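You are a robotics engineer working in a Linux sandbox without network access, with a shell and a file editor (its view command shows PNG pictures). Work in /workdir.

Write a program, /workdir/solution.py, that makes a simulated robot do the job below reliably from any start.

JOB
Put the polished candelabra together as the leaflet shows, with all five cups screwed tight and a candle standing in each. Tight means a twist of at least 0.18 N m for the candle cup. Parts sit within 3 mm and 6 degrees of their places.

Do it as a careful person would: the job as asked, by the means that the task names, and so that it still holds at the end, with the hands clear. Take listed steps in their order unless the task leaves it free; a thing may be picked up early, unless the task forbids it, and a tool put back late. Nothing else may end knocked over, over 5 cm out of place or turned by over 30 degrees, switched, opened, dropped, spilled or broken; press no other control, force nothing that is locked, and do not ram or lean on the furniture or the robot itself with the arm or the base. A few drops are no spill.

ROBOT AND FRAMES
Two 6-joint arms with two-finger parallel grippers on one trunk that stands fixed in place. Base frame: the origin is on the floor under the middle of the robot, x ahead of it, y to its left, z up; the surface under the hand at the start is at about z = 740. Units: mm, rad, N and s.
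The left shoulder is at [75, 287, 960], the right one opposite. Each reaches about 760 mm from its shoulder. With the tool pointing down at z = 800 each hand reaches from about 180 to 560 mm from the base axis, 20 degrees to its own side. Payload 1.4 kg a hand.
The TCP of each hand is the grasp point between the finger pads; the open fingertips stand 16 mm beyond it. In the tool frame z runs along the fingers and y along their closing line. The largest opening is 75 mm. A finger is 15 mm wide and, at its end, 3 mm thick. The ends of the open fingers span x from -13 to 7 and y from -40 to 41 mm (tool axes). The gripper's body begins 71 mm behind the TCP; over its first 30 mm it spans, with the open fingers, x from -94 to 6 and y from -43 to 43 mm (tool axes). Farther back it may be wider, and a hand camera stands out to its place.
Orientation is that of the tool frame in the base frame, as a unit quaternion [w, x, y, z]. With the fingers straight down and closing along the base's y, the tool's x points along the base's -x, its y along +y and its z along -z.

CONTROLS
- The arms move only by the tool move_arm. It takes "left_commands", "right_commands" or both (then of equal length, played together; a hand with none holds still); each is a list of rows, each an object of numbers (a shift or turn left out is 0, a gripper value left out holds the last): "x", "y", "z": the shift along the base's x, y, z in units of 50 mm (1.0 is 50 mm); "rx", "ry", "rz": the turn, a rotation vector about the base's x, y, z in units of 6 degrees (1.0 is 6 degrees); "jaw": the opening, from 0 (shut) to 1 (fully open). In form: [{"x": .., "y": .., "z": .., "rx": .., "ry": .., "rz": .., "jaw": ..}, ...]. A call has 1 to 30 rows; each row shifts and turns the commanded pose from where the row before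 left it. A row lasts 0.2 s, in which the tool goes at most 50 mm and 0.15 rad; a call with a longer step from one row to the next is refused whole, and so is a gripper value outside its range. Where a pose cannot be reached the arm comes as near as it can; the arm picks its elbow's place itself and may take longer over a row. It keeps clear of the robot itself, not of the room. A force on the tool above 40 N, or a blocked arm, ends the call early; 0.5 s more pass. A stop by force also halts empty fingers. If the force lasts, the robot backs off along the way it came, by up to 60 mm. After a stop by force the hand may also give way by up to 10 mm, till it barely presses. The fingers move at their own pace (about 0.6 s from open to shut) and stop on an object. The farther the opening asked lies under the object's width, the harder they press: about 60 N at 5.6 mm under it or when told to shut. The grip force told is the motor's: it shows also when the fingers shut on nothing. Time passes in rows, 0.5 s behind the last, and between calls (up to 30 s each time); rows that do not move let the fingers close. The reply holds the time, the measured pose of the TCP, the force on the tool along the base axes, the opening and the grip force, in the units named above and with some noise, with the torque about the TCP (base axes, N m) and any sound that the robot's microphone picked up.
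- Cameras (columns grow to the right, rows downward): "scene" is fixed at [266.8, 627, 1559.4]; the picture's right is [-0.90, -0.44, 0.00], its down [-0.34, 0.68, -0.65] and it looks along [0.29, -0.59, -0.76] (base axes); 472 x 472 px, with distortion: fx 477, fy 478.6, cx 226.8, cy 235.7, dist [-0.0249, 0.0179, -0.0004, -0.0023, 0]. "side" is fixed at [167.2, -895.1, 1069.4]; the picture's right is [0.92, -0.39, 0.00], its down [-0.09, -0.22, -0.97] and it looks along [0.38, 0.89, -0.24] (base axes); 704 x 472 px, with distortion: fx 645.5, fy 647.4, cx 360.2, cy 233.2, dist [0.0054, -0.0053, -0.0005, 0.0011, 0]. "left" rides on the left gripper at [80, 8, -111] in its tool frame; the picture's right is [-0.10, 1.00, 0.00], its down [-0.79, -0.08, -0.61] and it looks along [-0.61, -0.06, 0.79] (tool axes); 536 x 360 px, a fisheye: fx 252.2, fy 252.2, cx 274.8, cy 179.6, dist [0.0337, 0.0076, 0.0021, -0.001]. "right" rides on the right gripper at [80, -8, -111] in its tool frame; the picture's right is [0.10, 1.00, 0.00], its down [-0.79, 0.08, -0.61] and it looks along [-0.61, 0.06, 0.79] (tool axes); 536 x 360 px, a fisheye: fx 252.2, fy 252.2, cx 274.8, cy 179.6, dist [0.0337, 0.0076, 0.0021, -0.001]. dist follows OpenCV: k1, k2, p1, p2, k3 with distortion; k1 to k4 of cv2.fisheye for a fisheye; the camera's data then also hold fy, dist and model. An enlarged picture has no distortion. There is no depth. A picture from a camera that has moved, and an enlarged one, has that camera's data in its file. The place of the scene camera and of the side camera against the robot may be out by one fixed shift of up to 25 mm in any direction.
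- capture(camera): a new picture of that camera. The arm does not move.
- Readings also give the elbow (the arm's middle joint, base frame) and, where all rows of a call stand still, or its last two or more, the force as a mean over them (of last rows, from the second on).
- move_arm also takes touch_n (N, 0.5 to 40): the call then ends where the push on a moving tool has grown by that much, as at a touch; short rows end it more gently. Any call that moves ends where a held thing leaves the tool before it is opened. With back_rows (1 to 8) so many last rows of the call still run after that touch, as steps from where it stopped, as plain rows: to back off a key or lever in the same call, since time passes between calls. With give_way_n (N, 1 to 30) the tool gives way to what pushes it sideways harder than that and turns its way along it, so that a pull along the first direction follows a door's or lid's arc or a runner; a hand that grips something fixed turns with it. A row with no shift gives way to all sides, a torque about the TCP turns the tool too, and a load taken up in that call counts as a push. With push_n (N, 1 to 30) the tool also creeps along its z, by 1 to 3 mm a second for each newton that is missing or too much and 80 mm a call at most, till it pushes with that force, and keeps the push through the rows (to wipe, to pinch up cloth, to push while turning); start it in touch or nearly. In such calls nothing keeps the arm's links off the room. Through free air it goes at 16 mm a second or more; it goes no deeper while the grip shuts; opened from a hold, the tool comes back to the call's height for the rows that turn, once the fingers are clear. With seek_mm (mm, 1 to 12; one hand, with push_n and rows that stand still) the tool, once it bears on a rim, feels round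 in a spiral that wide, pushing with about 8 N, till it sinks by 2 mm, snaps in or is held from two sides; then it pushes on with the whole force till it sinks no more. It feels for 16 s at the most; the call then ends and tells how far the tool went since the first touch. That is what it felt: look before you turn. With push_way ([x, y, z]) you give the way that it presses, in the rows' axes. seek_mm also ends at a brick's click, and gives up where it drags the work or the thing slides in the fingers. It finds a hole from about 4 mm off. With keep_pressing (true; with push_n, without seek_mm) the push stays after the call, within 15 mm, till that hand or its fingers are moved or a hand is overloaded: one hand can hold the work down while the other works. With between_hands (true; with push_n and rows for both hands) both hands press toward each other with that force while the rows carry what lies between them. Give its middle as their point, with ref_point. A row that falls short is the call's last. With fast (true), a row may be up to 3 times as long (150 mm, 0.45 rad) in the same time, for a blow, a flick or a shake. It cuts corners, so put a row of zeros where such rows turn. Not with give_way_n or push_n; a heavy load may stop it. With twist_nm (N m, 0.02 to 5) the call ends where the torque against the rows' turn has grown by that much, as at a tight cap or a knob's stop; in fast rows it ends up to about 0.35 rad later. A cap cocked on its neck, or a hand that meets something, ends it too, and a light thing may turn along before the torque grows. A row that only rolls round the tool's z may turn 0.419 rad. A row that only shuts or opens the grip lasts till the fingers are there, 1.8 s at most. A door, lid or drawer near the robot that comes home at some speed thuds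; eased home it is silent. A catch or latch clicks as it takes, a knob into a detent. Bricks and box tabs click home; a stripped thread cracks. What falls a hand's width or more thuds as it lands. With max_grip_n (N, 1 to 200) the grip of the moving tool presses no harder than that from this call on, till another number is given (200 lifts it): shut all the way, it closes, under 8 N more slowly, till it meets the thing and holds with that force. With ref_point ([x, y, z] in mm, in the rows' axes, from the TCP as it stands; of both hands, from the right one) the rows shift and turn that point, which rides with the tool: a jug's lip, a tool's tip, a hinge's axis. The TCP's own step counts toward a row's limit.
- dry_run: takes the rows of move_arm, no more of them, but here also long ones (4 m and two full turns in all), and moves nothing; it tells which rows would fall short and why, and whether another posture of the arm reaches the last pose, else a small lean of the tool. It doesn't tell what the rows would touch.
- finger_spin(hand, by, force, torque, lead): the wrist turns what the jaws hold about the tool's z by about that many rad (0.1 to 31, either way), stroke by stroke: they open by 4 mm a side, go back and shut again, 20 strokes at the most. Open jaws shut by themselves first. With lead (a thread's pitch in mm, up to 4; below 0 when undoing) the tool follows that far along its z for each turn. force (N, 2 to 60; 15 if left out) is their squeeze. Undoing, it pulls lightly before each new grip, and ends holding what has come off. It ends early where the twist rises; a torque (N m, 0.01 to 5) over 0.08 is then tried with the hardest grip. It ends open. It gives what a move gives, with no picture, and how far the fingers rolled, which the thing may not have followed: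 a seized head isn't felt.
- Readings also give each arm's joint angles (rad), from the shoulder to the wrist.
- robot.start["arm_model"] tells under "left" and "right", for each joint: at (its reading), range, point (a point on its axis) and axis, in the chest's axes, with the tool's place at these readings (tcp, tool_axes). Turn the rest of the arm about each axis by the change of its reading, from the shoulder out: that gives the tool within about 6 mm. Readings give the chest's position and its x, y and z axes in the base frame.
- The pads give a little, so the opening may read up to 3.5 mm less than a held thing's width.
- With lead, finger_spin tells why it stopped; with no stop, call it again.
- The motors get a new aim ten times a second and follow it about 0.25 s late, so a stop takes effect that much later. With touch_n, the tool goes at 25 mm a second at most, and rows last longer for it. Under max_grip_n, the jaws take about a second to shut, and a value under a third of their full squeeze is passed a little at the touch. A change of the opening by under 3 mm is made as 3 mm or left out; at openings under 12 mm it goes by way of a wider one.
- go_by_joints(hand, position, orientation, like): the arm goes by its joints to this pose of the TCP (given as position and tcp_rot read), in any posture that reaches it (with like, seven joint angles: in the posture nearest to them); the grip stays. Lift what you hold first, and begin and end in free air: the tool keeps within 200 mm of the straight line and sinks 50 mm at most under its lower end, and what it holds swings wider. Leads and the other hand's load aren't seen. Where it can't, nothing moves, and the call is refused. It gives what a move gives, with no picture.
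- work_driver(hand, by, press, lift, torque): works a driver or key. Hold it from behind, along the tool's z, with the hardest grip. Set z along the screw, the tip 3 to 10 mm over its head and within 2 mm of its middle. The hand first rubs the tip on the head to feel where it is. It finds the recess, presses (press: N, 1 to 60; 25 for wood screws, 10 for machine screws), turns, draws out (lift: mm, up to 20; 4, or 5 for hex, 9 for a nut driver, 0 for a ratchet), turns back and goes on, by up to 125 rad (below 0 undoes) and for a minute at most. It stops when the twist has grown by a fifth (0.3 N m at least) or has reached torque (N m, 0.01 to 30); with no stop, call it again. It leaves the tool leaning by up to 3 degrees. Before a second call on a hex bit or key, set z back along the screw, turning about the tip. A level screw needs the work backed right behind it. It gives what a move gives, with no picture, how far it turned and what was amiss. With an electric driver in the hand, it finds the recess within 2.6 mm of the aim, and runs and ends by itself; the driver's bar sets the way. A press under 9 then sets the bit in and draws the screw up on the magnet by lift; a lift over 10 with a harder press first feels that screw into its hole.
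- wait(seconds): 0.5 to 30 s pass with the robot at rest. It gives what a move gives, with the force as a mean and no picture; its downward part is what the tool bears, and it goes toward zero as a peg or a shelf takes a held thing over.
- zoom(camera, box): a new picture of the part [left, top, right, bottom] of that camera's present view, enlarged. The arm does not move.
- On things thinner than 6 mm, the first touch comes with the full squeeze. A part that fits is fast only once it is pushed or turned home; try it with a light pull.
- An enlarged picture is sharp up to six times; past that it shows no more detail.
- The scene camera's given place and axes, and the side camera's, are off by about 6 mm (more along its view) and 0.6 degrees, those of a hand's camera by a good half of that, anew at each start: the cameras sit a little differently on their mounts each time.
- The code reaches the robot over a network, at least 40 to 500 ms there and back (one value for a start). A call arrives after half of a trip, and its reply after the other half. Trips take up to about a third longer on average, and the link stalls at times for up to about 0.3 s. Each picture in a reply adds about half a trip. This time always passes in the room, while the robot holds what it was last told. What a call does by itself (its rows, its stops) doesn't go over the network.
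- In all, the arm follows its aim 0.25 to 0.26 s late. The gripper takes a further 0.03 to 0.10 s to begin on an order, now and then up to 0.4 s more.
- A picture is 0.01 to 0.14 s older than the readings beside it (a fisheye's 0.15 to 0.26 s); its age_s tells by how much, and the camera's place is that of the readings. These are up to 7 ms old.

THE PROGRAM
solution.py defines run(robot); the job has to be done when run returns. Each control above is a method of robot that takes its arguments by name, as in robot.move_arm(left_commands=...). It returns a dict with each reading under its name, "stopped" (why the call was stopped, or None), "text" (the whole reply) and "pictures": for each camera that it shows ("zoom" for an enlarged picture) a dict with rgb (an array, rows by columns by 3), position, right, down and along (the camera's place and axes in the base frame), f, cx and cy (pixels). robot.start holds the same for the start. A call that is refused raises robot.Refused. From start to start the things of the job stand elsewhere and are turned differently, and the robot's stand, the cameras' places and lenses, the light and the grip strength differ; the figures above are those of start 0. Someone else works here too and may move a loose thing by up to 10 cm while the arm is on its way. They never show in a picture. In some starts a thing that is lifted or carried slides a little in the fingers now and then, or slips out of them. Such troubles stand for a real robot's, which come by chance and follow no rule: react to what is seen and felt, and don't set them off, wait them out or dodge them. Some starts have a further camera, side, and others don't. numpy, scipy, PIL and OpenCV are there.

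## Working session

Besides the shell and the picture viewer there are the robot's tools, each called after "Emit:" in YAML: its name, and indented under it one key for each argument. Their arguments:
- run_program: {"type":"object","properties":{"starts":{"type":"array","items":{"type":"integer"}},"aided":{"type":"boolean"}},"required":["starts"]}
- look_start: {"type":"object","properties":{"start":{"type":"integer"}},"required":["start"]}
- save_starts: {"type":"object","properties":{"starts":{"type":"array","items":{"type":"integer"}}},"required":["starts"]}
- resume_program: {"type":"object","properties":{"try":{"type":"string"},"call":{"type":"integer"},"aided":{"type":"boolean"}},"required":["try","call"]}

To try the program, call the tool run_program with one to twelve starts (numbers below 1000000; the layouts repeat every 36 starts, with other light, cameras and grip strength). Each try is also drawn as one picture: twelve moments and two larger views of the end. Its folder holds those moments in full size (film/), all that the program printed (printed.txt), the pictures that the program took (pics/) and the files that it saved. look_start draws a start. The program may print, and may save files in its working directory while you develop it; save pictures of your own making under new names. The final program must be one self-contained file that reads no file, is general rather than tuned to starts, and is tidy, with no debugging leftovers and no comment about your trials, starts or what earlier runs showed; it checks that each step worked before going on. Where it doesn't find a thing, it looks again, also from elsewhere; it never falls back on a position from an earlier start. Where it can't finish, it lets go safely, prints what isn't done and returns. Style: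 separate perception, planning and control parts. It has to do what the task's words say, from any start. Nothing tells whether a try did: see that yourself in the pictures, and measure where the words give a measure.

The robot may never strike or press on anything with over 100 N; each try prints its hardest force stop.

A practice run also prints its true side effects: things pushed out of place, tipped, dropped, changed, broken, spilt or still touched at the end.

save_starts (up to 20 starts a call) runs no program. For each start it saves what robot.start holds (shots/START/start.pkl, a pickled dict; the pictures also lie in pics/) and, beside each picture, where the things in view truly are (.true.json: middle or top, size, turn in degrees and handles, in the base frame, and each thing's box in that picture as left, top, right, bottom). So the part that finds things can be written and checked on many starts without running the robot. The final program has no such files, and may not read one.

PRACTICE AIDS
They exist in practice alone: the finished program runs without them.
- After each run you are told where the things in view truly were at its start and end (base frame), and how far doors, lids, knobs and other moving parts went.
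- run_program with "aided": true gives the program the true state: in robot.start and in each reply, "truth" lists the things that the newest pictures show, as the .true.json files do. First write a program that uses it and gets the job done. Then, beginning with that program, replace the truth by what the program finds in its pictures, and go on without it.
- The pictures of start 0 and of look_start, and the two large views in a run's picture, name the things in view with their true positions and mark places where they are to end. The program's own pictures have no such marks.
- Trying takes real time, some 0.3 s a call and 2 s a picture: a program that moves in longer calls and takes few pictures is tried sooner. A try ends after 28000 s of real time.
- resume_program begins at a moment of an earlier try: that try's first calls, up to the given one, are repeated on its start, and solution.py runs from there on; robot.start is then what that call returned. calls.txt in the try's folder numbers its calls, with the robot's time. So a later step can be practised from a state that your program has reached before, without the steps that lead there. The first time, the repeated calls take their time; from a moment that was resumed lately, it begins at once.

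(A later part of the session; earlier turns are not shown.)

```bash
cd /workdir; cat dev/src/f_job.py
```

```text
class Finder:
    """Finds the parts at first, and again if one has been moved or dropped."""

    # What each hand looks for first, and from where: x, y, z, yaw and pitch as for a station.
    SIDES = {"right": ["tray"], "left": ["foot", "cross", "baluster", "collar", "sleeve"]}
    VIEWPOINTS = [(310, 250, 950, 0, 25), (320, 170, 950, -50, 15), (330, 330, 935, 25, 10)]
    AREA, TILE = np.array([(170, -580), (760, 520)]), 135

    def __init__(self, scene, mover):
        self.scene, self.mover = scene, mover
        self.parts = {kind: scene.add(kind, None, pose(), STILL)
                      for kinds in self.SIDES.values() for kind in kinds}
        for part in self.parts.values():
            part.lost = True
        for kind, (y, z) in TRAY_ROWS.items():
            for x in TRAY_COLUMNS:
                scene.add(kind, self.parts["tray"], pose(at=(x, y, z)), sigmas(0.4, 0.05, 0.004))

    def cameras(self):
        """The cameras that may show the work as the hands now stand."""
        busy = self.mover.busy
        return ([self.scene.cameras[busy.side]] if busy else []) + self.scene.fixed

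    def survey(self):
        """Find all things. Seeing them from several places also tells how each arm is off."""
        for side, kinds in self.SIDES.items():
            hand, camera = self.scene.hands[side], self.scene.cameras[side]
            self.scene.look(camera, [hand.fingers])
            for viewpoint in self.VIEWPOINTS:
                self.mover.travel(hand, self.mover.station(hand, *viewpoint))
                self.discover(camera, [self.parts[kind] for kind in kinds])
        self.mover.park()
        for camera in self.scene.fixed:
            self.discover(camera, self.parts.values())
        self.recover()

    def discover(self, camera, things):
        """Fit all that is known to a new picture; then look closely at, or for, some things."""
        scene, view = self.scene, self.scene.picture(camera)
        if scene.known():
            scene.observe(camera, view, scene.known())
        for thing in things:
            if thing.lost:
                search = scene.search(camera, view, self.AREA)
                scene.identify(camera, thing, likeliest(search.standing(thing.kind, pose())))
            else:
                scene.look(camera, scene.family(thing))

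    def recover(self):
        """Find all that is lost. If what a thing rested on has gone too, that comes first."""
        for thing in self.scene.things:
            if thing.lost:
                base = thing.base()
                if base is not thing and not any(self.scene.see(camera, base, sigmas(4, 0, 0))
                                                 for camera in self.cameras()):
                    self.find(base)
                self.find(thing)

    def find(self, thing):
        """Search for a thing at its haunts, and standing or fallen on the table and the tray."""
        scene, last = self.scene, thing.world()
        scene.lay(thing, last, 40)
        thing.lost = True
        for camera, middle in self.looks(last[:3, 3]):
            area = middle - self.TILE, middle + self.TILE
            poses = [T for T in [last] + thing.haunts if max(abs(T[:2, 3] - middle)) < self.TILE]
            view = scene.overview(camera, area)
            if view is not None:
                search = scene.search(camera, view, area)
                poses += likeliest(search.standing(thing.kind, last) + search.fallen(thing.kind))
            scene.identify(camera, thing, poses, again=True)
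            if not thing.lost:
                break
        else:
            raise Hopeless(f"the {thing.kind} is nowhere to be seen")
        if np.linalg.norm(thing.at() - last[:3, 3]) > 15:
            thing.tried = []
        if thing.seat and thing.seat.bears(thing.seat.rest):
            thing.seat.fill(thing.seat.gap())

    def looks(self, point):
        """One camera after another, and the middle of the tile that it is to search.

        The tile round the point comes first, from several sides; then the whole table.
        """
        low, high = self.AREA[0] + self.TILE, self.AREA[1] - self.TILE
        near = np.clip(point[:2], low, high)
        tiles = sorted((np.array([x, y]) for x in (low[0], 540) for y in np.linspace(
            low[1], high[1], 5)), key=lambda tile: np.linalg.norm(tile - near))
        yield from ((camera, near) for camera in self.cameras())
        for aside in (0, 1, -1):
            yield from self.look_down(near, aside)
        self.mover.park()
        for tile in [near] + tiles:
            yield from ((camera, tile) for camera in self.scene.fixed)
        for tile in tiles:
            yield from self.look_down(tile, 0)

    def look_down(self, middle, aside):
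        """Bring the camera of the nearest hand that can get there over a tile."""
        point = np.r_[middle, TABLE]
        for hand in by_distance(self.scene.hands.values(), point):
            goal = vantage(hand, point, aside, Obstacles(self.scene, hand.held))
            if goal is not None:
                try:
                    self.mover.travel(hand, goal)
                    return [(self.scene.cameras[hand.side], middle)]
                except Trouble:
                    self.mover.back_off()
        return []


class Handler:
    """Takes things, puts them down, and lowers them onto their seats."""

    SLIDE = np.array([4, 0.2, 4, 0.02, 0.12, 0.03])
    TRIES_PER_HOLD = 4

    def __init__(self, scene, mover, finder):
        self.scene, self.mover, self.finder = scene, mover, finder
        self.hands = list(scene.hands.values())
        self.work_spot, self.tries = None, 0

    def look(self, hand, things, points=None, slack=None):
        return self.scene.look(self.scene.cameras[hand.side], things, points, slack)

    def see(self, hand, thing, slack):
        return self.scene.see(self.scene.cameras[hand.side], thing, slack)

    def stack(self):
        return self.scene.family(self.finder.parts["foot"])

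    def stack_slack(self):
        """The foot may have been pushed along, and the cross turned on its rod."""
        return {thing: sigmas(3, 0, 0) if thing.kind == "foot" else sigmas(0, 0, 0.01, 0.12)
                for thing in self.stack() if thing.kind in ("foot", "cross")}

    def take(self, thing, seat):
        """Get a thing into a hand, held to suit its seat. Gives the hand and its yaw there."""
        for _ in range(8):
            self.finder.recover()
            obstacles = Obstacles(self.scene, thing)
            holder = next((hand for hand in self.hands if hand.held), None)
            if holder and holder.held is thing and self.tries < self.TRIES_PER_HOLD:
                yaw = plan_put(holder, seat, upright_pitch(holder.hold()), obstacles)[1]
                if yaw is not None:
                    self.tries += 1
                    return holder, yaw
            plan = (not holder and is_upright(thing.world())
                    and plan_take(self.hands, thing.world(), seat, obstacles, thing.tried))
            if holder:
                self.put_aside(holder)
            elif plan:
                self.pick_up(thing, *plan)
            else:
                self.rescue(thing, seat, obstacles)
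        raise Trouble(f"the {thing.kind} cannot be held as it has to be")

    def grasp(self, thing, hand, pitch, yaw):
        """Come down over a thing, looking at it on the way, and shut the fingers on it."""
        grip = GRIPS[thing.kind]
        spin = 0.1 * (thing.kind == "cross" or not is_upright(thing.world()))

        def over(height):
            T = grip.tool(thing.world(), yaw, pitch, self.scene.level(thing.at()))
            return shifted(T, height * UP)

        thing.tried.append(yaw)
        self.mover.travel(hand, over(grip.hover), jaw=grip.opening)
        thing.loosen(sigmas(0.5, 0, 0))
        if not self.see(hand, thing, sigmas(5, 0, 0, spin)):
            lose(thing, "is not where it was")
        hand.settle(over(grip.hover), within=2.5)
        hand.lower(over(2), step=5, force=20)
        if not self.see(hand, thing, sigmas(3, 0, 0)):
            lose(thing, "is not where it was")
        if hand.pose()[2, 3] > over(7)[2, 3]:
            raise Trouble(f"the hand does not get down to the {thing.kind}")
        hand.settle(over(0), within=0.8)
        thing.haunts = [thing.world()]
        self.close_on(hand, thing)
        thing.tried = []

    def close_on(self, hand, thing):
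        hand.shut(GRIPS[thing.kind].force)
        if not hand.holds(thing.kind):
            lose(thing, "is not between the fingers")
        thing.hand_over(hand.fingers)
        thing.set_offset(1, 0.0, 0.15)
        hand.held = thing

    def pick_up(self, thing, hand, pitch, yaw):
        self.grasp(thing, hand, pitch, yaw)
        self.tries = 0
        thing.loosen([0.4, 0.1, 0.3, 0.008, 0.015, 0.01])
        top = shifted(hand.pose(), GRIPS[thing.kind].lift * UP)
        hand.move(top, step=10)
        self.mover.check_hold(hand)
        hand.settle(top, within=2.5, tries=2)
        self.look_at_held(hand)

    def look_at_held(self, hand):
        self.mover.check_hold(hand)
        hand.held.loosen(self.SLIDE / 20)
        if not self.see(hand, hand.held, self.SLIDE):
            self.see(hand, hand.held, 3 * self.SLIDE)

    def set_down(self, hand, place):
        """Put the held thing on the table in this pose, let go, and see how it comes to rest."""
        thing, grip = hand.held, GRIPS[hand.held.kind]

        def over(height):
            return shifted(place, height * UP) @ inverse(hand.hold())

        self.mover.travel(hand, over(15))
        self.look_at_held(hand)
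        hand.settle(over(5), within=1.5)
        hand.move(shifted(hand.pose(), -(5 + grip.sag) * UP), step=2)
        hand.held, T = None, thing.world()
        standing = pose(turn(heading(T[:3, 0]) * UP), np.r_[T[:2, 3], TABLE])
        self.scene.lay(thing, standing if is_upright(T) else T, 3)
        hand.open()
        hand.move(shifted(hand.pose(), (grip.hover + grip.sag) * UP), step=20)
        thing.lost = not (is_upright(T) and any(self.scene.see(camera, thing, sigmas(8, 0, 0))
                                                for camera in self.finder.cameras()))

    def free_spots(self, thing, obstacles):
        return free_spots(self.scene, thing.at(), self.work_spot, obstacles)

    def put_aside(self, hand):
        self.look_at_held(hand)
        obstacles = Obstacles(self.scene, hand.held)
        place = plan_aside(hand, self.free_spots(hand.held, obstacles), obstacles)
        if place is None:
            raise Trouble(f"there is no room to put the {hand.held.kind} down")
        self.set_down(hand, place)

    def rescue(self, thing, seat, obstacles):
        """Stand a fallen thing up, or bring one that is hard to get at into the open."""
        plan = plan_rescue(self.hands, thing, seat, self.free_spots(thing, obstacles), obstacles)
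        if plan is None:
            lose(thing, "lies where no hand can get at it")
        hand, pitch, yaw, place = plan
        self.pick_up(thing, hand, pitch, yaw)
        self.tries = self.TRIES_PER_HOLD
        self.set_down(hand, place)

    def align(self, hand, seat, yaw):
        """Bring the held thing right over its seat. Gives the tool's pose for any height."""
        thing, stack = hand.held, self.stack()

        def over(height):
            return hand.carrying(seat.point(height), seat.bearer.axis(), yaw)

        self.mover.travel(hand, over(seat.entry + 18))
        thing.haunts = thing.haunts[:1] + seat.landings(thing)
        self.look_at_held(hand)
        if not any(self.scene.look(camera, stack, slack=self.stack_slack())
                   for camera in self.finder.cameras()):
            lose(stack[0], "is not where it was")
        hand.move(over(seat.entry + 4), step=10)
        mouth = seat.point(seat.entry + HUB_BOTTOM * (thing.kind == "cross"))
        near = mouth + box((-25, 25), (-25, 25), (-25, 25))
        for camera in self.scene.fixed:
            self.scene.look(camera, [thing] + stack, near)
        for _ in range(5):
            self.mover.check_hold(hand)
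            fit = self.look(hand, [thing] + stack, near, {thing: self.SLIDE})
            if fit is None or not fit.shows(*stack):
                raise Trouble(f"the place of the {thing.kind} does not show")
            if (np.linalg.norm(seat.offset(thing)[:2]) < 0.6
                    and hand.miss(over(seat.entry + 3)) < 1.2):
                break
            hand.settle(over(seat.entry + 3), within=0.4, tries=3)
        return over

    def insert(self, seat):
        """Take a seat's thing and lower it onto that. Gives the hand, which still holds it."""
        thing = seat.thing
        hand, yaw = self.take(thing, seat)
        over = self.align(hand, seat, yaw)

        def sink(height, short):
            here = seat.offset(thing)[2]
            hand.lower(shifted(hand.pose(), (height - here) * seat.bearer.axis()), 2.5, force=12)
            self.mover.check_hold(hand)
            if seat.offset(thing)[2] > height + short:
                raise Trouble(f"the {thing.kind} does not go down")

        if seat.entry > 30:
            sink(seat.entry - 25, short=7)
            hand.lower(over(5), step=5, force=15)
        sink(seat.rest - 2, short=5)
        return hand

    def leave_on(self, hand, seat, height=0.0):
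        """From now on the held thing counts as resting on its seat."""
        hand.held = None
        seat.fill(height)
        for frame, sigma in self.stack_slack().items():
            frame.loosen(sigma / 10)

    def withdraw(self, hand, seat):
        """Open, rise clear of the thing on a seat, and see that it sits there."""
        grip = GRIPS[seat.kind]
        rise = seat.entry + 18 if seat.kind in STACK else grip.hover - 8
        hand.move(shifted(hand.pose(), rise * UP), step=20, jaw=grip.opening)
        self.confirm(seat)

    def confirm(self, seat):
        thing = seat.thing
        points = thing.centre() + 1.6 * (thing.cloud() - thing.centre())
        slack = {**self.stack_slack(), thing: sigmas(1.5, 4, 0.06)}
        for camera in self.finder.cameras():
            fit = self.scene.look(camera, self.stack(), points, slack)
            if fit and fit.shows(thing) and seat.bears():
                return
        lose(thing, "does not sit in its place")


# ======================================================================================
# The job
# ======================================================================================

class Job:
    """The leaflet's steps. Each can be begun anew from wherever trouble has left it."""

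    TRIES = 10
    TIGHT_ENOUGH, TIGHT_AIM = 0.24, 0.30

    def __init__(self, robot):
        link, belief = Link(robot), Belief()
        self.scene = Scene(link, belief, {side: Hand(link, belief, side)
                                          for side in ("left", "right")})
        self.mover = Mover(self.scene)
        self.finder = Finder(self.scene, self.mover)
        self.handler = Handler(self.scene, self.mover, self.finder)
        self.foot, self.cross = self.finder.parts["foot"], self.finder.parts["cross"]

    def attempt(self, step, *arguments):
        """Do a step; after trouble, back off and try it again."""
        for left in reversed(range(self.TRIES)):
            try:
                return step(*arguments)
            except Trouble as trouble:
                self.mover.back_off()
                if not left or isinstance(trouble, Hopeless):
                    raise

    def loose_things(self):
        stack = self.handler.stack()
        return [thing for thing in self.scene.things if thing not in stack]

    def stand_foot(self):
        """Stand the foot where both hands can work over it, unless it is still there."""
        handler, foot = self.handler, self.foot
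        self.finder.recover()
        if (handler.work_spot is not None and foot.parent is None
                and np.linalg.norm(foot.at() - handler.work_spot) < 20):
            return
        handler.work_spot = spot = work_spot(self.loose_things(), handler.hands)
        table = Frame(self.scene.belief, None, pose(), STILL)
        seat = Seat("foot", table, spot, GRIPS["foot"].hover - 18)
        hand, yaw = handler.take(foot, seat)
        handler.set_down(hand, hand.carrying(spot, UP, yaw) @ hand.hold())
        self.finder.recover()

    def prepare(self, seat):
        """Find what is lost, and choose the thing for a seat."""
        self.finder.recover()
        if seat.thing is None:
            seat.thing = min((thing for thing in self.loose_things() if thing.kind == seat.kind),
                             key=lambda thing: np.linalg.norm(thing.at() - self.foot.at()))
            seat.thing.seat = seat
        if self.cross.parent is not self.foot:
            self.stand_foot()

    def mount(self, seat):
        self.prepare(seat)
        if not seat.filled():
            hand = self.handler.insert(seat)
            self.handler.leave_on(hand, seat)
            self.handler.withdraw(hand, seat)

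    def check(self, seat):
        """See once more that a thing sits on its seat; if it does not, it is put there."""
        if seat.filled() and seat.thing in self.scene.known():
            self.mover.park()
            self.handler.confirm(seat)
        self.mount(seat)

    def screw_on(self, seat):
        """Set a cup on its stud and turn it tight. Once it is on, it is never lifted again."""
        self.prepare(seat)
        hand = self.grip_again(seat) if seat.filled() else self.handler.insert(seat)
        try:
            self.turn_home(hand, seat)
        finally:
            if hand.held:
                self.handler.leave_on(hand, seat, seat.gap())
        self.handler.withdraw(hand, seat)

    def grip_again(self, seat):
        for hand in by_distance(self.handler.hands, seat.point()):
            pitch, low, high = plan_strokes(hand, seat, Obstacles(self.scene, seat.thing))
            if high - low > 1:
                self.handler.grasp(seat.thing, hand, pitch, (low + high) / 2)
                return hand
        raise Hopeless("no hand can turn the cup")

    def turn_home(self, hand, seat):
        handler, cup, grip = self.handler, seat.thing, GRIPS["cup"]
        pitch, low, high = plan_strokes(hand, seat, Obstacles(self.scene, cup))
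        if high - low < 0.5:
            raise Trouble("the hand has no room to turn the cup")
        idle = [0.07]
        for _ in range(int(45 / (high - low))):
            angle = min(0.0, low - hand.yaw())
            if not hand.move(*hand.arc(cup.at(), seat.bearer.axis(), angle), twist_nm=0.12):
                idle.append(hand.value("torque")[2])
            elif self.tighten(hand, seat, low, np.median(idle)):
                return handler.leave_on(hand, seat)
            handler.leave_on(hand, seat, seat.gap())
            hand.move(*hand.arc(cup.at(), seat.bearer.axis(), high - hand.yaw()), jaw=grip.opening)
            handler.look(hand, handler.stack(), cup.cloud(), handler.stack_slack())
            hand.settle(grip.tool(cup.world(), high, pitch), within=1.0)
            handler.close_on(hand, cup)
        raise Trouble("the cup does not get tight")

    def tighten(self, hand, seat, low, idle):
        """Turn on in small steps, pressing so that the foot stays put, and read the twist.

        idle is what the wrist reads when the cup turns freely. Tells if the cup is tight.
        """
        hand.shut(45)
        twists = [0.0]
        while hand.yaw() > low and len(twists) < 14:
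            goal = turned_about(hand.pose(), hand.held.at(), -0.07 * seat.bearer.axis())
            hand.move(shifted(goal, -0.5 * UP))
            twists.append(hand.value("torque")[2] - idle)
            if min(twists[-2:]) > self.TIGHT_AIM:
                return True
            if len(twists) > 6 and max(twists[-3:]) < 0.08:
                return False
        return len(twists) > 10 and np.median(twists[-4:]) > self.TIGHT_ENOUGH

    def studs(self, kind, above, rest=0.0):
        """Seats on the five studs: the middle one, then those of the arms, the farthest first."""
        entry = ARM_STUD_TOP - ARM_SEAT - above
        arms = [Seat(kind, self.cross, ARM_RADIUS * flat(quarter) + (ARM_SEAT + above) * UP,
                     entry, rest) for quarter in QUARTERS]
        root = self.scene.hands["right"].frame.chain.root
        arms.sort(key=lambda seat: -np.linalg.norm(seat.point() - root))
        return [Seat(kind, self.foot, (STACK_TOP + above) * UP, entry, rest)] + arms

    def steps(self):
        """The steps in the leaflet's order: a name, a method and its arguments."""
        yield "finding the parts", self.finder.survey
        yield "standing the foot", self.stand_foot
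        for kind, height in STACK.items():
            entry = ROD_TOP - height - HUB_BOTTOM * (kind == "cross")
            yield f"the {kind}", self.mount, Seat(kind, self.foot, height * UP, entry)
        for k, seat in enumerate(self.studs("pan", 0)):
            yield f"pan {k + 1} of 5", self.mount, seat
        # The middle cup comes first because it clamps the cross.
        cups = self.studs("cup", PAN_FLOOR, rest=3.5)
        for k, seat in enumerate(cups):
            yield f"cup {k + 1} of 5", self.screw_on, seat
        candles = [Seat("candle", seat.thing, CUP_FLOOR * UP, CUP_RIM - CUP_FLOOR)
                   for seat in cups[1:] + cups[:1]]
        for k, seat in enumerate(candles):
            yield f"candle {k + 1} of 5", self.mount, seat
        for k, seat in enumerate(candles):
            yield f"checking candle {k + 1} of 5", self.check, seat
        yield "moving the hands clear", self.mover.park

    def let_go(self):
        """Put down what is held and move the hands clear, as far as that can be done."""
        with suppress(Trouble):
            for hand in self.handler.hands:
                if hand.held:
                    self.handler.put_aside(hand)
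            self.mover.park()


def run(robot):
    job = Job(robot)
    for name, *step in job.steps():
        try:
            job.attempt(*step)
        except Trouble as trouble:
            job.let_go()
            print(f"Not done: {name} and all that follows, because {trouble}.")
            return
    print("The candelabra is put together.")
```

```bash
cd /workdir; cat dev/src/d_planning.py
```

```text
# ======================================================================================
# Planning: reach, clearance, grasps and paths
# ======================================================================================

MOVING_JOINTS = [0, 1, 3, 4, 5, 6]
STAND_FRONT, STAND_TOP = 168.0, 857.0
FAR_SIDE = 740.0
FINGERTIP = 16.0


class Chain:
    """The kinematics of one arm."""

    def __init__(self, start, side):
        model, chest = start["arm_model"][side], np.array(start["chest position"])
        self.zero = np.array(model["at"])[MOVING_JOINTS]
        self.limits = np.array(model["range"])[MOVING_JOINTS]
        self.points = np.array(model["point"])[MOVING_JOINTS] + chest
        self.axes = unit(np.array(model["axis"])[MOVING_JOINTS])
        self.skews = np.array([skew(axis) for axis in self.axes])
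        axes = Rotation.from_matrix(np.array(model["tool_axes"]).T).as_matrix()
        self.tool = pose(axes, np.array(model["tcp"]) + chest)
        self.root = self.points[0]

    def links(self, joints):
        """The tool's pose, and a point and the direction of each joint's axis."""
        angles = (joints - self.zero)[:, None, None]
        turns = (np.eye(3) + np.sin(angles) * self.skews
                 + (1 - np.cos(angles)) * (self.skews @ self.skews))
        R, t = np.eye(3), np.zeros(3)
        points, axes = np.empty((6, 3)), np.empty((6, 3))
        for k in range(6):
            points[k], axes[k] = R @ self.points[k] + t, R @ self.axes[k]
            R = R @ turns[k]
            t = points[k] - R @ self.points[k]
        return pose(R, t) @ self.tool, points, axes

    def jacobian(self, joints):
        T, points, axes = self.links(joints)
        return T, np.vstack([np.cross(axes, T[:3, 3] - points).T, axes.T])

    def solve(self, goal, joints):
        """The joints for a pose, found from those given, and by how much they miss it."""
        size = np.array([1, 1, 1, 200, 200, 200])
        for _ in range(16):
            T, J = self.jacobian(joints)
            miss, J = twist_between(T, goal) * size, J * size[:, None]
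            if np.linalg.norm(miss) < 0.02:
                break
            step = np.linalg.solve(J.T @ J + 9 * np.eye(6), J.T @ miss)
            joints = joints + step * min(1, 0.6 / np.abs(step).max())
            joints[2] = max(joints[2], 0.25)
        joints = np.r_[joints[:5], wrap(joints[5])]
        return joints, np.linalg.norm(miss)

    def ease(self, joints):
        """How far, in rad, the arm is from a joint's end or from being stretched out."""
        return min((joints - self.limits[:, 0]).min(), (self.limits[:, 1] - joints).min(),
                   (joints[2] - 0.4) / 2)

    def bearing(self, point):
        return heading(point - self.root)

    def yaw(self, T):
        """The yaw of a tool's pose, counted the way round that the wrist can turn."""
        bearing = self.bearing(T[:3, 3])
        return bearing + wrap(tool_yaw(T) - bearing)

    def blend(self, A, B, share):
        """A pose part way from A to B."""
        swing = (self.yaw(B) - self.yaw(A)) * UP
        lean = turn_vector(turn(-swing) @ B[:3, :3] @ A[:3, :3].T)
        return pose(turn(share * swing) @ turn(share * lean) @ A[:3, :3],
                    A[:3, 3] + share * (B[:3, 3] - A[:3, 3]))

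    def between(self, A, B, step):
        """Poses after A, up to and with B."""
        twist = twist_between(A, B)
        angle = max(abs(self.yaw(B) - self.yaw(A)), np.linalg.norm(twist[3:]))
        count = int(max(np.linalg.norm(twist[:3]), 120 * angle) / step) + 1
        return [self.blend(A, B, (k + 1) / count) for k in range(count)]


def reach(hand, poses):
    """The least ease of an arm over some true poses; negative if one is out of reach."""
    frame, least = hand.frame, np.inf
    joints, read, true = frame.joints, frame.read, frame.world()
    for T in poses:
        for _ in range(2):
            read = twisted(T, twist_between(true, read))
            joints, miss = frame.chain.solve(read, joints)
            if miss > 1:
                return -1.0
            true = frame.true_of(read, joints)
        least = min(least, frame.chain.ease(joints))
        if least < 0:
            break
    return least


def by_distance(hands, point):
    return sorted(hands, key=lambda hand: np.linalg.norm(point - hand.frame.chain.root))


class Obstacles:
    """The table, the robot's stand, and all things but one with what rests on it."""

    def __init__(self, scene, but=None):
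        self.level = scene.level
        apart = scene.family(but) if but else []
        self.points = np.vstack([thing.cloud() for thing in scene.things if thing not in apart]
                                + [np.zeros((1, 3))])
        self.load = np.vstack([thing.cloud()[::3] for thing in apart] + [np.zeros((0, 3))])
        self.tree = cKDTree(self.points)

    def room(self, points):
        stand = np.maximum(points[:, 0] - STAND_FRONT, points[:, 2] - STAND_TOP)
        return min((points[:, 2] - self.level(points)).min(), stand.min(),
                   FAR_SIDE - points[:, 0].max())

    def to_points(self, points):
        return min(self.room(points), self.tree.query(points, distance_upper_bound=40)[0].min())

    def to_hand(self, T, width, tips=True):
        """Distance from a gripper. Without tips, the fingers' ends may come down to the table."""
        blocks = [(block, 0) for block in PALM_BLOCKS + CAMERA_BLOCKS]
        blocks += [(block, side * width / 2) for side in (1, -1) for block in FINGER_BLOCKS[side]]
        corners = np.vstack([block.cloud + [0, y, 0] for block, y in blocks])
        least = self.room(to_world(T, corners if tips else corners[corners[:, 2] < 0]))
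        local = to_local(T, self.points)
        local = local[(np.abs(local - [5, 0, -110]) < [135, 90, 155]).all(1)]
        if len(local):
            least = min(least, *(block.distance(local - [0, y, 0]).min() for block, y in blocks))
        return least

    def around(self, hand, T, width):
        """Distance from a hand, and from what it holds, if the tool were at this pose."""
        gap = self.to_hand(T, width)
        if hand.held:
            gap = min(gap, self.to_points(to_world(T @ inverse(hand.pose()), self.load)))
        return gap


def ways_between(chain, start, goal):
    """Ways over two via poses, best first: short ones that do not travel below their higher end."""
    low, high = sorted((start[2, 3], goal[2, 3]))
    ways = [[start, goal]]
    for shares in ((0, 1), (0, 0.6), (0.4, 1), (0.3, 0.7)):
        vias = [chain.blend(start, goal, share) for share in shares]
        for height in [high, *(low + np.arange(0, 241, 20))]:
            for aside in (0, -60, -120, 60):
                ways.append([start] + [
                    shifted(T, max(0, height - T[2, 3]) * UP
                            + (0 < share < 1) * aside * flat(chain.bearing(T[:3, 3])))
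                    for T, share in zip(vias, shares)] + [goal])

    def cost(way):
        places = np.array([T[:3, 3] for T in way])
        legs, depths = np.diff(places, axis=0), np.maximum(high - places[:, 2], 0)
        return (np.linalg.norm(legs, axis=1).sum()
                + np.linalg.norm(legs[:, :2], axis=1) @ (depths[1:] + depths[:-1]) / 150)

    return sorted(ways, key=cost)


def route(hand, goal, width, obstacles):
    """Poses that take a hand, and what it holds, to a goal on a clear way; None if none is."""
    chain, start = hand.frame.chain, hand.pose()
    ends = [(T[:3, 3], obstacles.around(hand, T, width) - 1.5) for T in (start, goal)]

    def clear(T, margin):
        near_ends = [gap + 0.15 * np.linalg.norm(T[:3, 3] - end) for end, gap in ends]
        return obstacles.around(hand, T, width) > min(margin, *near_ends)

    ways = ways_between(chain, start, goal)
    for margin in (14, 5):
        for way in ways:
            legs = [leg for leg in zip(way, way[1:]) if not np.allclose(*leg)]
            poses = [T for A, B in legs for T in chain.between(A, B, 15)]
            if (reach(hand, way[1:-1]) > 0.02
                    and all(clear(T, margin) for T in poses[1::2] + poses[::2])
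                    and reach(hand, poses[::3]) > 0.01):
                return [T for A, B in legs for T in chain.between(A, B, 30)]
    return None


def vantage(hand, point, aside, obstacles):
    """A pose from which a hand's camera looks down on a point, swung aside by an angle."""
    for pitch in np.arange(0, 46, 15) * DEG:
        for distance in (190, 240, 290):
            R = tool_axes(hand.frame.chain.bearing(point) + aside, pitch)
            T = pose(R, point - distance * R[:, 2])
            if reach(hand, [T]) > 0.08 and obstacles.around(hand, T, FULL_OPEN) > 20:
                return T
    return None


class Grip:
    """How one kind of thing is taken.

    tip: where on its axis the fingers end; pitches: the tool's leans that suit it, the best
    first; width, force: of the hold; lift: how far up it is free of what it stands in;
    hover: how far up the fingers are clear of it; sag: how far its weight bends the arm down.
    If it has fallen over, it is taken at its waist and swung by an angle after which it comes
    to rest a quarter turn on.
    """

    def __init__(self, tip, pitches, width, force, lift, hover, sag=1, waist=None, swing=82):
        self.tip, self.pitches, self.sag = tip, np.array(pitches) * DEG, sag
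        self.width, self.force, self.lift, self.hover = width, force, lift, hover
        self.waist, self.swing = waist, swing * DEG
        self.opening = min(FULL_OPEN, max(width + 16, 36))

    def tool(self, place, yaw, pitch, level=TABLE):
        """The tool's pose on a thing that has this pose, with the fingers above a level."""
        R = tool_axes(yaw, pitch)
        if is_upright(place):
            T = pose(R, place[:3, 3] + self.tip * UP - FINGERTIP * R[:, 2])
        else:
            T = pose(R, to_world(place, self.waist * UP) - FINGERTIP / 2 * R[:, 2])
        lowest = to_world(T, [(7, 0, FINGERTIP), (-5.5, 0, FINGERTIP)])[:, 2].min()
        return shifted(T, max(0, level + 1.5 - lowest) * UP)


# Collar and baluster need a negative pitch, so that the rod passes in front of the palm.
GRIPS = {
    "foot": Grip(98, (25, 35, 45, 55), 7.5, 60, 8, 65, sag=7),
    "collar": Grip(3, (-13,), 35.5, 25, 15, 35, waist=5),
    "baluster": Grip(6, (-12,), 40, 30, 15, 50, waist=16, swing=90),
    "cross": Grip(27, (15, 25, 35, 45), 29, 50, 15, 35, sag=3),
    "sleeve": Grip(8, (0, 15, 30), 22.5, 20, 15, 42, waist=19),
    "pan": Grip(0, (20, 30, 40), 48, 15, 16, 30, waist=7, swing=97),
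    "cup": Grip(16, (15, 25), 27, 25, 15, 35, waist=23),
    "candle": Grip(52, (25, 35, 45), 21, 14, 22, 50, waist=46, swing=90),
}
WRIST_YAWS = np.array(sorted(np.arange(-105, 106, 10) * DEG, key=abs))
QUARTERS = np.arange(4) * np.pi / 2


class Seat:
    """Where a thing belongs on its bearer.

    It meets its pin or hole entry mm above that, and goes down without turning to rest mm above.
    """

    def __init__(self, kind, bearer, place, entry, rest=0.0):
        self.kind, self.bearer, self.place = kind, bearer, np.array(place, float)
        self.entry, self.rest = entry, rest
        self.thing = None

    def point(self, height=0.0):
        return to_world(self.bearer.world(), self.place + height * UP)

    def offset(self, thing):
        return to_local(self.bearer.world(), thing.at()) - self.place

    def filled(self):
        return self.thing is not None and self.thing.parent is self.bearer

    def fill(self, height):
        """From now on its thing counts as resting on this seat, so many mm short of home."""
        yaw = heading(self.thing.world()[:3, 0] @ self.bearer.world()[:3, :3])
        self.thing.attach(self.bearer, pose(turn(yaw * UP), self.place + height * UP),
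                          sigmas(0.3, 0.4, 0.006, 0.03 * (self.kind == "cross")))

    def bears(self, short=0.0):
        """Whether its thing is believed to sit on this seat, at most so many mm short of home."""
        offset = self.offset(self.thing)
        return (np.linalg.norm(offset[:2]) < 2.5 and -2.5 < offset[2] < 2.5 + short
                and angle_between(self.thing.axis(), UP) < 5 * DEG)

    def gap(self):
        """How far its thing has yet to be screwed down."""
        return np.clip(self.offset(self.thing)[2], 0, 1.3 * self.rest)

    def landings(self, thing):
        """The poses in which a thing may end if it falls from right above this seat."""
        R = turn(heading(thing.world()[:3, 0]) * UP)
        heights = {self.rest, self.entry, max(self.rest, self.entry - ROD_THREAD)}
        return [pose(R, self.point(height)) for height in sorted(heights)]


def best_yaw(hand, grip, place, pitch, rise, obstacles, yaws=None, tried=()):
    """How well at best a hand goes up and down over a thing's place, and with which yaw."""
    bearing, level = hand.frame.chain.bearing(place[:3, 3]), obstacles.level(place[:3, 3])
    options = []
    for yaw in bearing + WRIST_YAWS if yaws is None else yaws:
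        T = grip.tool(place, yaw, pitch, level)
        poses = [shifted(T, height * UP) for height in (0, rise / 2, rise)]
        gap = min(obstacles.to_hand(T, grip.opening, tips=False) for T in poses)
        if gap > 1.5:
            failed = sum(abs(wrap(yaw - old)) < 0.6 for old in tried)
            options.append((min(gap, 14) / 14 - 0.15 * abs(wrap(yaw - bearing)) - 0.3 * failed,
                            yaw, poses))
    best = (-np.inf, None)
    for worth, yaw, poses in sorted(options, key=lambda option: -option[0]):
        if worth > best[0]:
            ease = reach(hand, poses[::-2])
            worth -= 4 * max(0, 0.2 - ease)
            if ease > 0.03 and worth > best[0]:
                best = (worth, yaw)
    return best


def plan_put(hand, seat, pitch, obstacles):
    """How well, and with which yaw, a hand lowers a thing onto a seat.

    The cross is held between two arms and put on with its arms aslant, clear of the stand.
    """
    return best_yaw(hand, GRIPS[seat.kind], pose(at=seat.point()), pitch, seat.entry + 18,
                    obstacles, QUARTERS if seat.kind == "cross" else None)


def plan_take(hands, place, seat, obstacles, tried=()):
    """The hand, pitch and yaw with which a standing thing is best taken for a seat, or None."""
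    grip = GRIPS[seat.kind]
    yaws = heading(place[:3, 0]) + np.pi / 4 + QUARTERS if seat.kind == "cross" else None
    best, plan = -np.inf, None
    for far, hand in enumerate(by_distance(hands, place[:3, 3])):
        for rank, pitch in enumerate(grip.pitches):
            cost = 0.15 * rank + 0.3 * far
            if best > 0.9 - cost:
                break
            take, yaw = best_yaw(hand, grip, place, pitch, grip.hover, obstacles, yaws, tried)
            if take - cost > best:
                worth = min(take, plan_put(hand, seat, pitch, obstacles)[0]) - cost
                if worth > best:
                    best, plan = worth, (hand, pitch, yaw)
    return plan


def free_spots(scene, near, work_spot, obstacles):
    """A few places on the table, clear of all things, the work and each other; nearest first."""
    spots = scene.grid((230, -450), (570, 450), 20).reshape(-1, 3)
    gaps = cKDTree(obstacles.points[:, :2]).query(spots[:, :2])[0]
    spots = spots[(spots[:, 2] == TABLE) & (gaps > 60)
                  & (np.linalg.norm(spots - work_spot, axis=1) > 180)]
    chosen = []
    for spot in spots[np.argsort(np.linalg.norm(spots - near, axis=1))]:
        if all(np.linalg.norm(spot - other) > 70 for other in chosen):
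            chosen.append(spot)
    return chosen[:8]


def set_downs(hand, kind, hold, pitch, spots, obstacles):
    """The poses in which a hand, with this pitch, can put a thing down on one of the spots.

    hold is the thing's pose in the tool. If need be, it is let go a little above the table.
    """
    for drop, spot, swing in product((0, 8), spots, WRIST_YAWS[::3]):
        R = tool_axes(hand.frame.chain.bearing(spot) + swing, pitch) @ hold[:3, :3]
        place = shifted(resting(kind, R), spot + drop * UP)
        low = place @ inverse(hold)
        high = shifted(low, 50 * UP)
        if (obstacles.tree.query(to_world(place, SHAPES[kind].cloud[::5]))[0].min() > 20
                and obstacles.to_hand(low, FULL_OPEN, tips=False) > 5
                and obstacles.to_hand(high, FULL_OPEN) > 10 and reach(hand, [high, low]) > 0.1):
            yield place


def plan_aside(hand, spots, obstacles):
    """The pose in which a hand puts down what it holds, upright if it can; or None."""
    return next((place for pitch in (upright_pitch(hand.hold()), 0.0)
                 for place in set_downs(hand, hand.held.kind, hand.hold(), pitch, spots,
                                        obstacles)), None)


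def moves(hands, kind, place, pitches, spots, obstacles):
    """Ways to move a thing to one of the spots: a hand, its pitch and yaw, and the new pose.

    pitches are pairs, for taking and for setting down; a fallen thing is swung toward upright by
    their difference.
    """
    grip, level = GRIPS[kind], obstacles.level(place[:3, 3])
    for hand, (first, last) in product(by_distance(hands, place[:3, 3]), pitches):
        yaws = None
        if abs(place[2, 2]) < 0.7:
            yaws = [heading(place[:3, 2]) + spin for spin, way in ((0, 1), (np.pi, -1))
                    if way * (last - first) >= 0]
        elif kind == "cross":
            yaws = heading(place[:3, 0]) + np.pi / 4 + QUARTERS
        yaw = best_yaw(hand, grip, place, first, grip.hover, obstacles, yaws)[1]
        if yaw is not None:
            hold = inverse(grip.tool(place, yaw, first, level)) @ place
            for goal in set_downs(hand, kind, hold, last, spots, obstacles):
                yield hand, first, yaw, goal


def plan_rescue(hands, thing, seat, spots, obstacles):
    """A move that brings a thing nearer to standing where it can be taken for its seat."""
    kind, place, grip = thing.kind, thing.world(), GRIPS[thing.kind]
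    swings = [(pitch, pitch - np.sign(pitch) * grip.swing)
              for pitch in np.array([50, -28, 44, -36]) * DEG]
    carries = [(pitch, pitch) for pitch in np.array([15, 0, 30, 45, -13]) * DEG]

    def swung(start):
        return next(moves(hands, kind, start, swings, spots, obstacles), None)

    def carried(then):
        return next((move for move in islice(moves(hands, kind, place, carries, spots, obstacles),
                                             24) if then(move[-1])), None)

    if is_upright(place):
        return carried(lambda goal: plan_take(hands, goal, seat, obstacles))
    return (swung(place) or carried(swung)) if grip.waist else None


def plan_strokes(hand, seat, obstacles):
    """The pitch, and the widest span of yaws, with which a hand can turn a cup on its seat."""
    grip, best = GRIPS["cup"], (0.0, 0.0, 0.0)
    yaws = hand.frame.chain.bearing(seat.point()) + np.arange(-120, 121, 6) * DEG
    for pitch in grip.pitches:
        first = None
        for yaw in yaws:
            T = grip.tool(pose(at=seat.point()), yaw, pitch)
            if obstacles.to_hand(T, grip.opening) < 4 or reach(hand, [T]) < 0.08:
                first = None
            elif first is None:
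                first = yaw
            elif yaw - first > best[2] - best[1]:
                best = (pitch, first, yaw)
        if best[2] - best[1] > np.pi:
            break
    return best


def work_spot(things, hands):
    """A place on the table, clear of these things, that both hands reach with fingers down."""
    grid = np.mgrid[275:360:5.0, -120:160:5.0].reshape(2, -1).T
    berth = {"collar": 90, "baluster": 100, "sleeve": 130, "cross": 200, "cup": 140, "pan": 140,
             "candle": 140}
    margins = [np.linalg.norm(grid - t.at()[:2], axis=1) - berth[t.kind]
               for t in things if t.kind in berth]
    margins += [412 - np.linalg.norm(grid - hand.frame.chain.root[:2], axis=1) for hand in hands]
    margins.append(2 * (grid[:, 0] - 270))
    return np.r_[grid[np.min(margins, axis=0).argmax()], TABLE]
```

```bash
cd /workdir; cat dev/src/e_control.py; cat dev/devjob.py; cat dev/build.py
```

```text
# ======================================================================================
# Control: the link to the robot and the hands' moves
# ======================================================================================

STILL = np.zeros(6)


class Trouble(Exception):
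    """A step did not work."""


class Hopeless(Trouble):
    """A step did not work, and trying it again will not help."""


def lose(thing, why):
    thing.lost = True
    raise Trouble(f"the {thing.kind} {why}")


class Link:
    """Passes calls to the robot and hands each new reading to the hands."""

    def __init__(self, robot):
        self.robot, self.start, self.reading = robot, robot.start, robot.start
        self.hands = []

    def call(self, name, **arguments):
        try:
            reply = getattr(self.robot, name)(**arguments)
        except self.robot.Refused as refusal:
            raise Trouble(f"{name} was refused: {refusal}") from refusal
        if "left_position" in reply:
            self.reading = reply
            for hand in self.hands:
                hand.frame.update(*hand.readings())
        return reply


class Hand:
    """One arm and its gripper. All poses given to it are true poses, not readings."""

    def __init__(self, link, belief, side):
        self.link, self.side = link, side
        self.frame = ToolFrame(belief, Chain(link.start, side), *self.readings())
        self.fingers = Thing(belief, "fingers", self.frame, pose(),
                             [0.5, 0.15, 0.8, 0.004, 0.004, 0.002], OPEN_FINGERS)
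        self.held = None
        link.hands.append(self)

    def value(self, name):
        return self.link.reading[f"{self.side}_{name}"]

    def readings(self):
        w, x, y, z = self.value("tcp_rot")
        return (pose(Rotation.from_quat([x, y, z, w]).as_matrix(), self.value("position")),
                np.array(self.value("joint angles"))[MOVING_JOINTS])

    def pose(self):
        return self.frame.world()

    def yaw(self):
        return self.frame.chain.yaw(self.pose())

    def hold(self):
        """The held thing's pose in the tool frame."""
        return inverse(self.pose()) @ self.held.world()

    def shapes(self, with_camera=True):
        T, half = self.pose(), self.value("width") / 2
        shapes = [(FINGER_SHAPES[side], shifted(T, side * half * T[:3, 1])) for side in (1, -1)]
        return shapes + [(PALM_SHAPE, T)] + [(CAMERA_SHAPE, T)] * with_camera

    def play(self, rows, **options):
        return self.link.call("move_arm", **{f"{self.side}_commands": rows}, **options)["stopped"]

    def send(self, twists, jaw=None, **options):
        """Set the jaws, play one twist a row, and come to rest. Gives the reason of a stop."""
        rows = [dict(zip(("x", "y", "z", "rx", "ry", "rz"),
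                         map(float, np.r_[t[:3] / 50, t[3:] / (6 * DEG)])))
                for t in [*twists, STILL, STILL]]
        rest = rows[-2:]
        if jaw is not None:
            rows.insert(0, {"jaw": float(np.clip(jaw / FULL_OPEN, 0, 1))})
        for k in range(0, len(rows), 30):
            stop = self.play(rows[k:k + 30], **options)
            if stop:
                self.play(rest)
                return stop
        return None

    def move(self, *goals, step=35.0, jaw=None, **options):
        """Go through poses on straight lines, by at most step mm a row."""
        twists, here, joints = [], self.frame.read, self.frame.joints
        for goal in goals:
            read, joints = self.frame.read_for(goal, joints)
            twist = twist_between(here, read)
            count = int(max(np.linalg.norm(twist[:3]) / step, np.linalg.norm(twist[3:]) / 0.148)) + 1
            twists += [twist / count] * count
            here = read
        if len(twists) > 1:
            twists = [twists[0] * 0.35, twists[0] * 0.65, *twists[1:-1],
                      twists[-1] * 0.65, twists[-1] * 0.35]
        return self.send(twists, jaw, **options)

    def miss(self, goal):
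        """How far the hand is from a pose, in mm; its height counts half."""
        miss = twist_between(self.pose(), goal)
        return max(np.linalg.norm(miss[:2]), abs(miss[2]) / 2, 40 * np.linalg.norm(miss[3:]))

    def settle(self, goal, within, tries=4):
        """Correct what the joints' friction leaves."""
        for _ in range(tries):
            if self.miss(goal) > within:
                self.move(goal)

    def lower(self, goal, step, force):
        """Go down to a pose, or till something bears. Friction can pass for that, so try twice."""
        for _ in range(2):
            if not self.move(goal, step=step, touch_n=force) or self.frame.at()[2] < goal[2, 3] + 3:
                break

    def arc(self, point, axis, angle):
        """Poses that turn the tool about an axis through a point."""
        count = int(abs(angle) / 0.135) + 1
        return [turned_about(self.pose(), point, axis * angle * (k + 1) / count)
                for k in range(count)]

    def open(self, width=FULL_OPEN):
        self.send([], jaw=width)

    def shut(self, force):
        self.send([], jaw=0, max_grip_n=force)

    def holds(self, kind):
        return abs(self.value("width") - GRIPS[kind].width) < 4.5

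    def carrying(self, point, axis, yaw):
        """The tool's pose, with this yaw, that has the held thing at a point and along an axis."""
        T = self.held.world()
        R = turn_onto(T[:3, 2], axis)
        R = turn(wrap(yaw - tool_yaw(pose(R) @ self.pose())) * axis) @ R
        return pose(R @ T[:3, :3], point) @ inverse(T) @ self.pose()


class Mover:
    """Gets the hands about. One hand at a time is busy; the other is parked."""

    PARKING = (250, 420, 950, 0, 0)

    def __init__(self, scene):
        self.scene, self.busy = scene, None

    @staticmethod
    def station(hand, x, y, z, yaw, pitch):
        """A pose given for the left hand, with angles in degrees; mirrored for the right one."""
        side = 1 if hand.side == "left" else -1
        return pose(tool_axes(side * yaw * DEG, pitch * DEG), (x, side * y, z))

    def travel(self, hand, goal, jaw=None):
        """Take a hand to a pose on a clear way."""
        if self.busy is not hand:
            self.park()
        self.busy = hand
        way = route(hand, goal, max(hand.value("width"), jaw or 0), Obstacles(self.scene, hand.held))
        if way is None:
            raise Trouble("there is no clear way")
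        stop = hand.move(*way, jaw=jaw)
        self.check_hold(hand)
        if stop:
            raise Trouble(f"a move was {stop}")

    def park(self):
        if self.busy:
            self.travel(self.busy, self.station(self.busy, *self.PARKING))
        self.busy = None

    def check_hold(self, hand):
        thing = hand.held
        if thing and not hand.holds(thing.kind):
            hand.held = None
            below = np.r_[thing.at()[:2], self.scene.level(thing.at())]
            self.scene.lay(thing, pose(turn(heading(thing.world()[:3, 0]) * UP), below), 40)
            lose(thing, "has slipped out of the fingers")

    def back_off(self):
        """After trouble: let go of what is not carried, and rise till the hand is clear."""
        hand = self.busy
        if hand is None:
            return
        if not hand.held:
            hand.open(max(hand.value("width") + 10, 40))
        obstacles, top = Obstacles(self.scene, hand.held), hand.pose()
        for rise in range(0, 180, 10):
            higher = shifted(hand.pose(), rise * UP)
            if reach(hand, [higher]) < 0.02:
                break
            top = higher
            if obstacles.around(hand, top, hand.value("width")) > 14:
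                break
        hand.move(top, step=8)


"dev: tracing and step checkpoints"
from harness import *
import traceback
def wrapm(cls,name,after=None,before=None):
    f=getattr(cls,name)
    def g(self,*a,**k):
        if before: before(self,*a,**k)
        r=f(self,*a,**k)
        if after: after(self,r,*a,**k)
        return r
    setattr(cls,name,g)
def P(*a): print(f"  [{S['n']}]",*a)
wrapm(Handler,'pick_up',lambda j,r,thing,h,pitch,yaw:P('took',thing.kind,h.side,'pitch %.0f/%.0f'%(np.degrees(pitch),np.degrees(upright_pitch(h.hold()))),'w',h.value('width'),'in hand',thing.local[:3,3],'axis',thing.axis()))
wrapm(Handler,'align',lambda j,r,h,seat,yaw:P('aligned',seat.offset(h.held)-seat.entry*UP,'doubt',np.sqrt(np.diag(j.scene.doubt(h.held,seat.bearer,h.held.at())))[:3],'in hand',h.held.local[:3,3]))
wrapm(Handler,'insert',lambda j,h,seat:P('inserted',seat.offset(h.held),np.degrees(h.held.axis()[:2]),'F',h.value('wrist_force')))
wrapm(Handler,'confirm',lambda j,r,seat,*a:P('confirmed',seat.kind,seat.offset(seat.thing),'cross yaw %.0f'%np.degrees(heading(j.finder.parts['cross'].world()[:3,0])),'foot',j.finder.parts['foot'].at()[:2]))
wrapm(Handler,'put_aside',before=lambda j,h:P('ASIDE',h.held.kind))
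wrapm(Handler,'rescue',before=lambda j,t,*a:P('RESCUE',t.kind,t.at(),t.axis()))
wrapm(Handler,'set_down',before=lambda j,h,T:P('set down',h.held.kind,T[:3,3],T[:3,2]))
wrapm(Finder,'find',lambda j,r,t:P('FOUND',t.kind,t.at(),t.axis(),'on seat' if t.parent else ''),lambda j,t:P('FIND',t.kind,t.at()))
_t=Job.tighten
def tighten(self,hand,seat,low,idle):
    n=len(S['calls']); y=hand.yaw(); r=_t(self,hand,seat,low,idle)
    P('TIGHTEN',r,'idle %.2f'%idle,'h %.1f'%seat.offset(hand.held)[2],'turn %.0f'%np.degrees(y-hand.yaw()),[c[3][hand.side+'_torque'][2] for c in S['calls'][n:] if c[1]=='move_arm'],'side',seat.offset(hand.held)[:2]); return r
Job.tighten=tighten
wrapm(Handler,'close_on',lambda j,r,h,thing:thing.kind=='cup' and P('gripped cup z %.1f'%thing.at()[2],thing.local[:3,3]))
_ps=core.plan_strokes
def ps(*a):
    r=_ps(*a); P('strokes',np.degrees(r)); return r
core.plan_strokes=ps
_b=Mover.back_off
def back_off(self):
    P('TROUBLE',repr(sys.exc_info()[1]))
    if 'go down' not in repr(sys.exc_info()[1]) and 'job' in S: S['ntr']=S.get('ntr',0)+1; checkpoint(S['job'],self.scene.link,'trouble%d'%S['ntr'])
    return _b(self)
Mover.back_off=back_off
_steps=Job.steps
def steps(self):
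    c=self.__dict__.setdefault('dev_seats',{})
    for name,f,*a in _steps(self):
        if a:
            old=c.setdefault(name,a[0])
            if old is not a[0]: a[0].__dict__=old.__dict__
        yield (name,f,*a)
Job.steps=steps
def devrun(robot,run=None,ck=None,until=None,noside=False,hook=None,after=None):
    quiet(); t0=time.time(); c0=time.process_time(); out='done'
    if run: job=restore(robot,run,ck)
    else:
        job=Job(robot); job.dev_done=[]
    if noside: job.scene.fixed=[c for c in job.scene.fixed if c.name!='side']
    S['job']=job; name='hook'
    try:
        if hook: hook(job)
        for name,*step in job.steps():
            if name in job.dev_done: continue
            print(f"STEP {name}")
            job.attempt(*step); job.dev_done.append(name)
            tag=name.replace(' of 5','').replace('the ','').replace(' ','')
            if not tag.startswith('check'): checkpoint(job,job.scene.link,tag)
            if tag==until: break
        if after: after(job)
    except Trouble as e: out=f'GAVE UP at {name}: {e}'; job.let_go()
    except Exception: out=f'CRASH at {name}'; traceback.print_exc(file=sys.stdout)
    dump(); print('END',out,'real %.0f cpu %.0f'%(time.time()-t0,time.process_time()-c0),{k:(v[0],round(v[1])) for k,v in S['rt'].items()})
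    print(out,file=sys.__stdout__)
import glob,sys
src=''.join(open(f).read() for f in sorted(glob.glob('/workdir/dev/src/*.py')))
open('/workdir/dev/core.py','w').write(src.rstrip()+'\n')
if 'final' in sys.argv: open('/workdir/solution.py','w').write(src.rstrip()+'\n')
```

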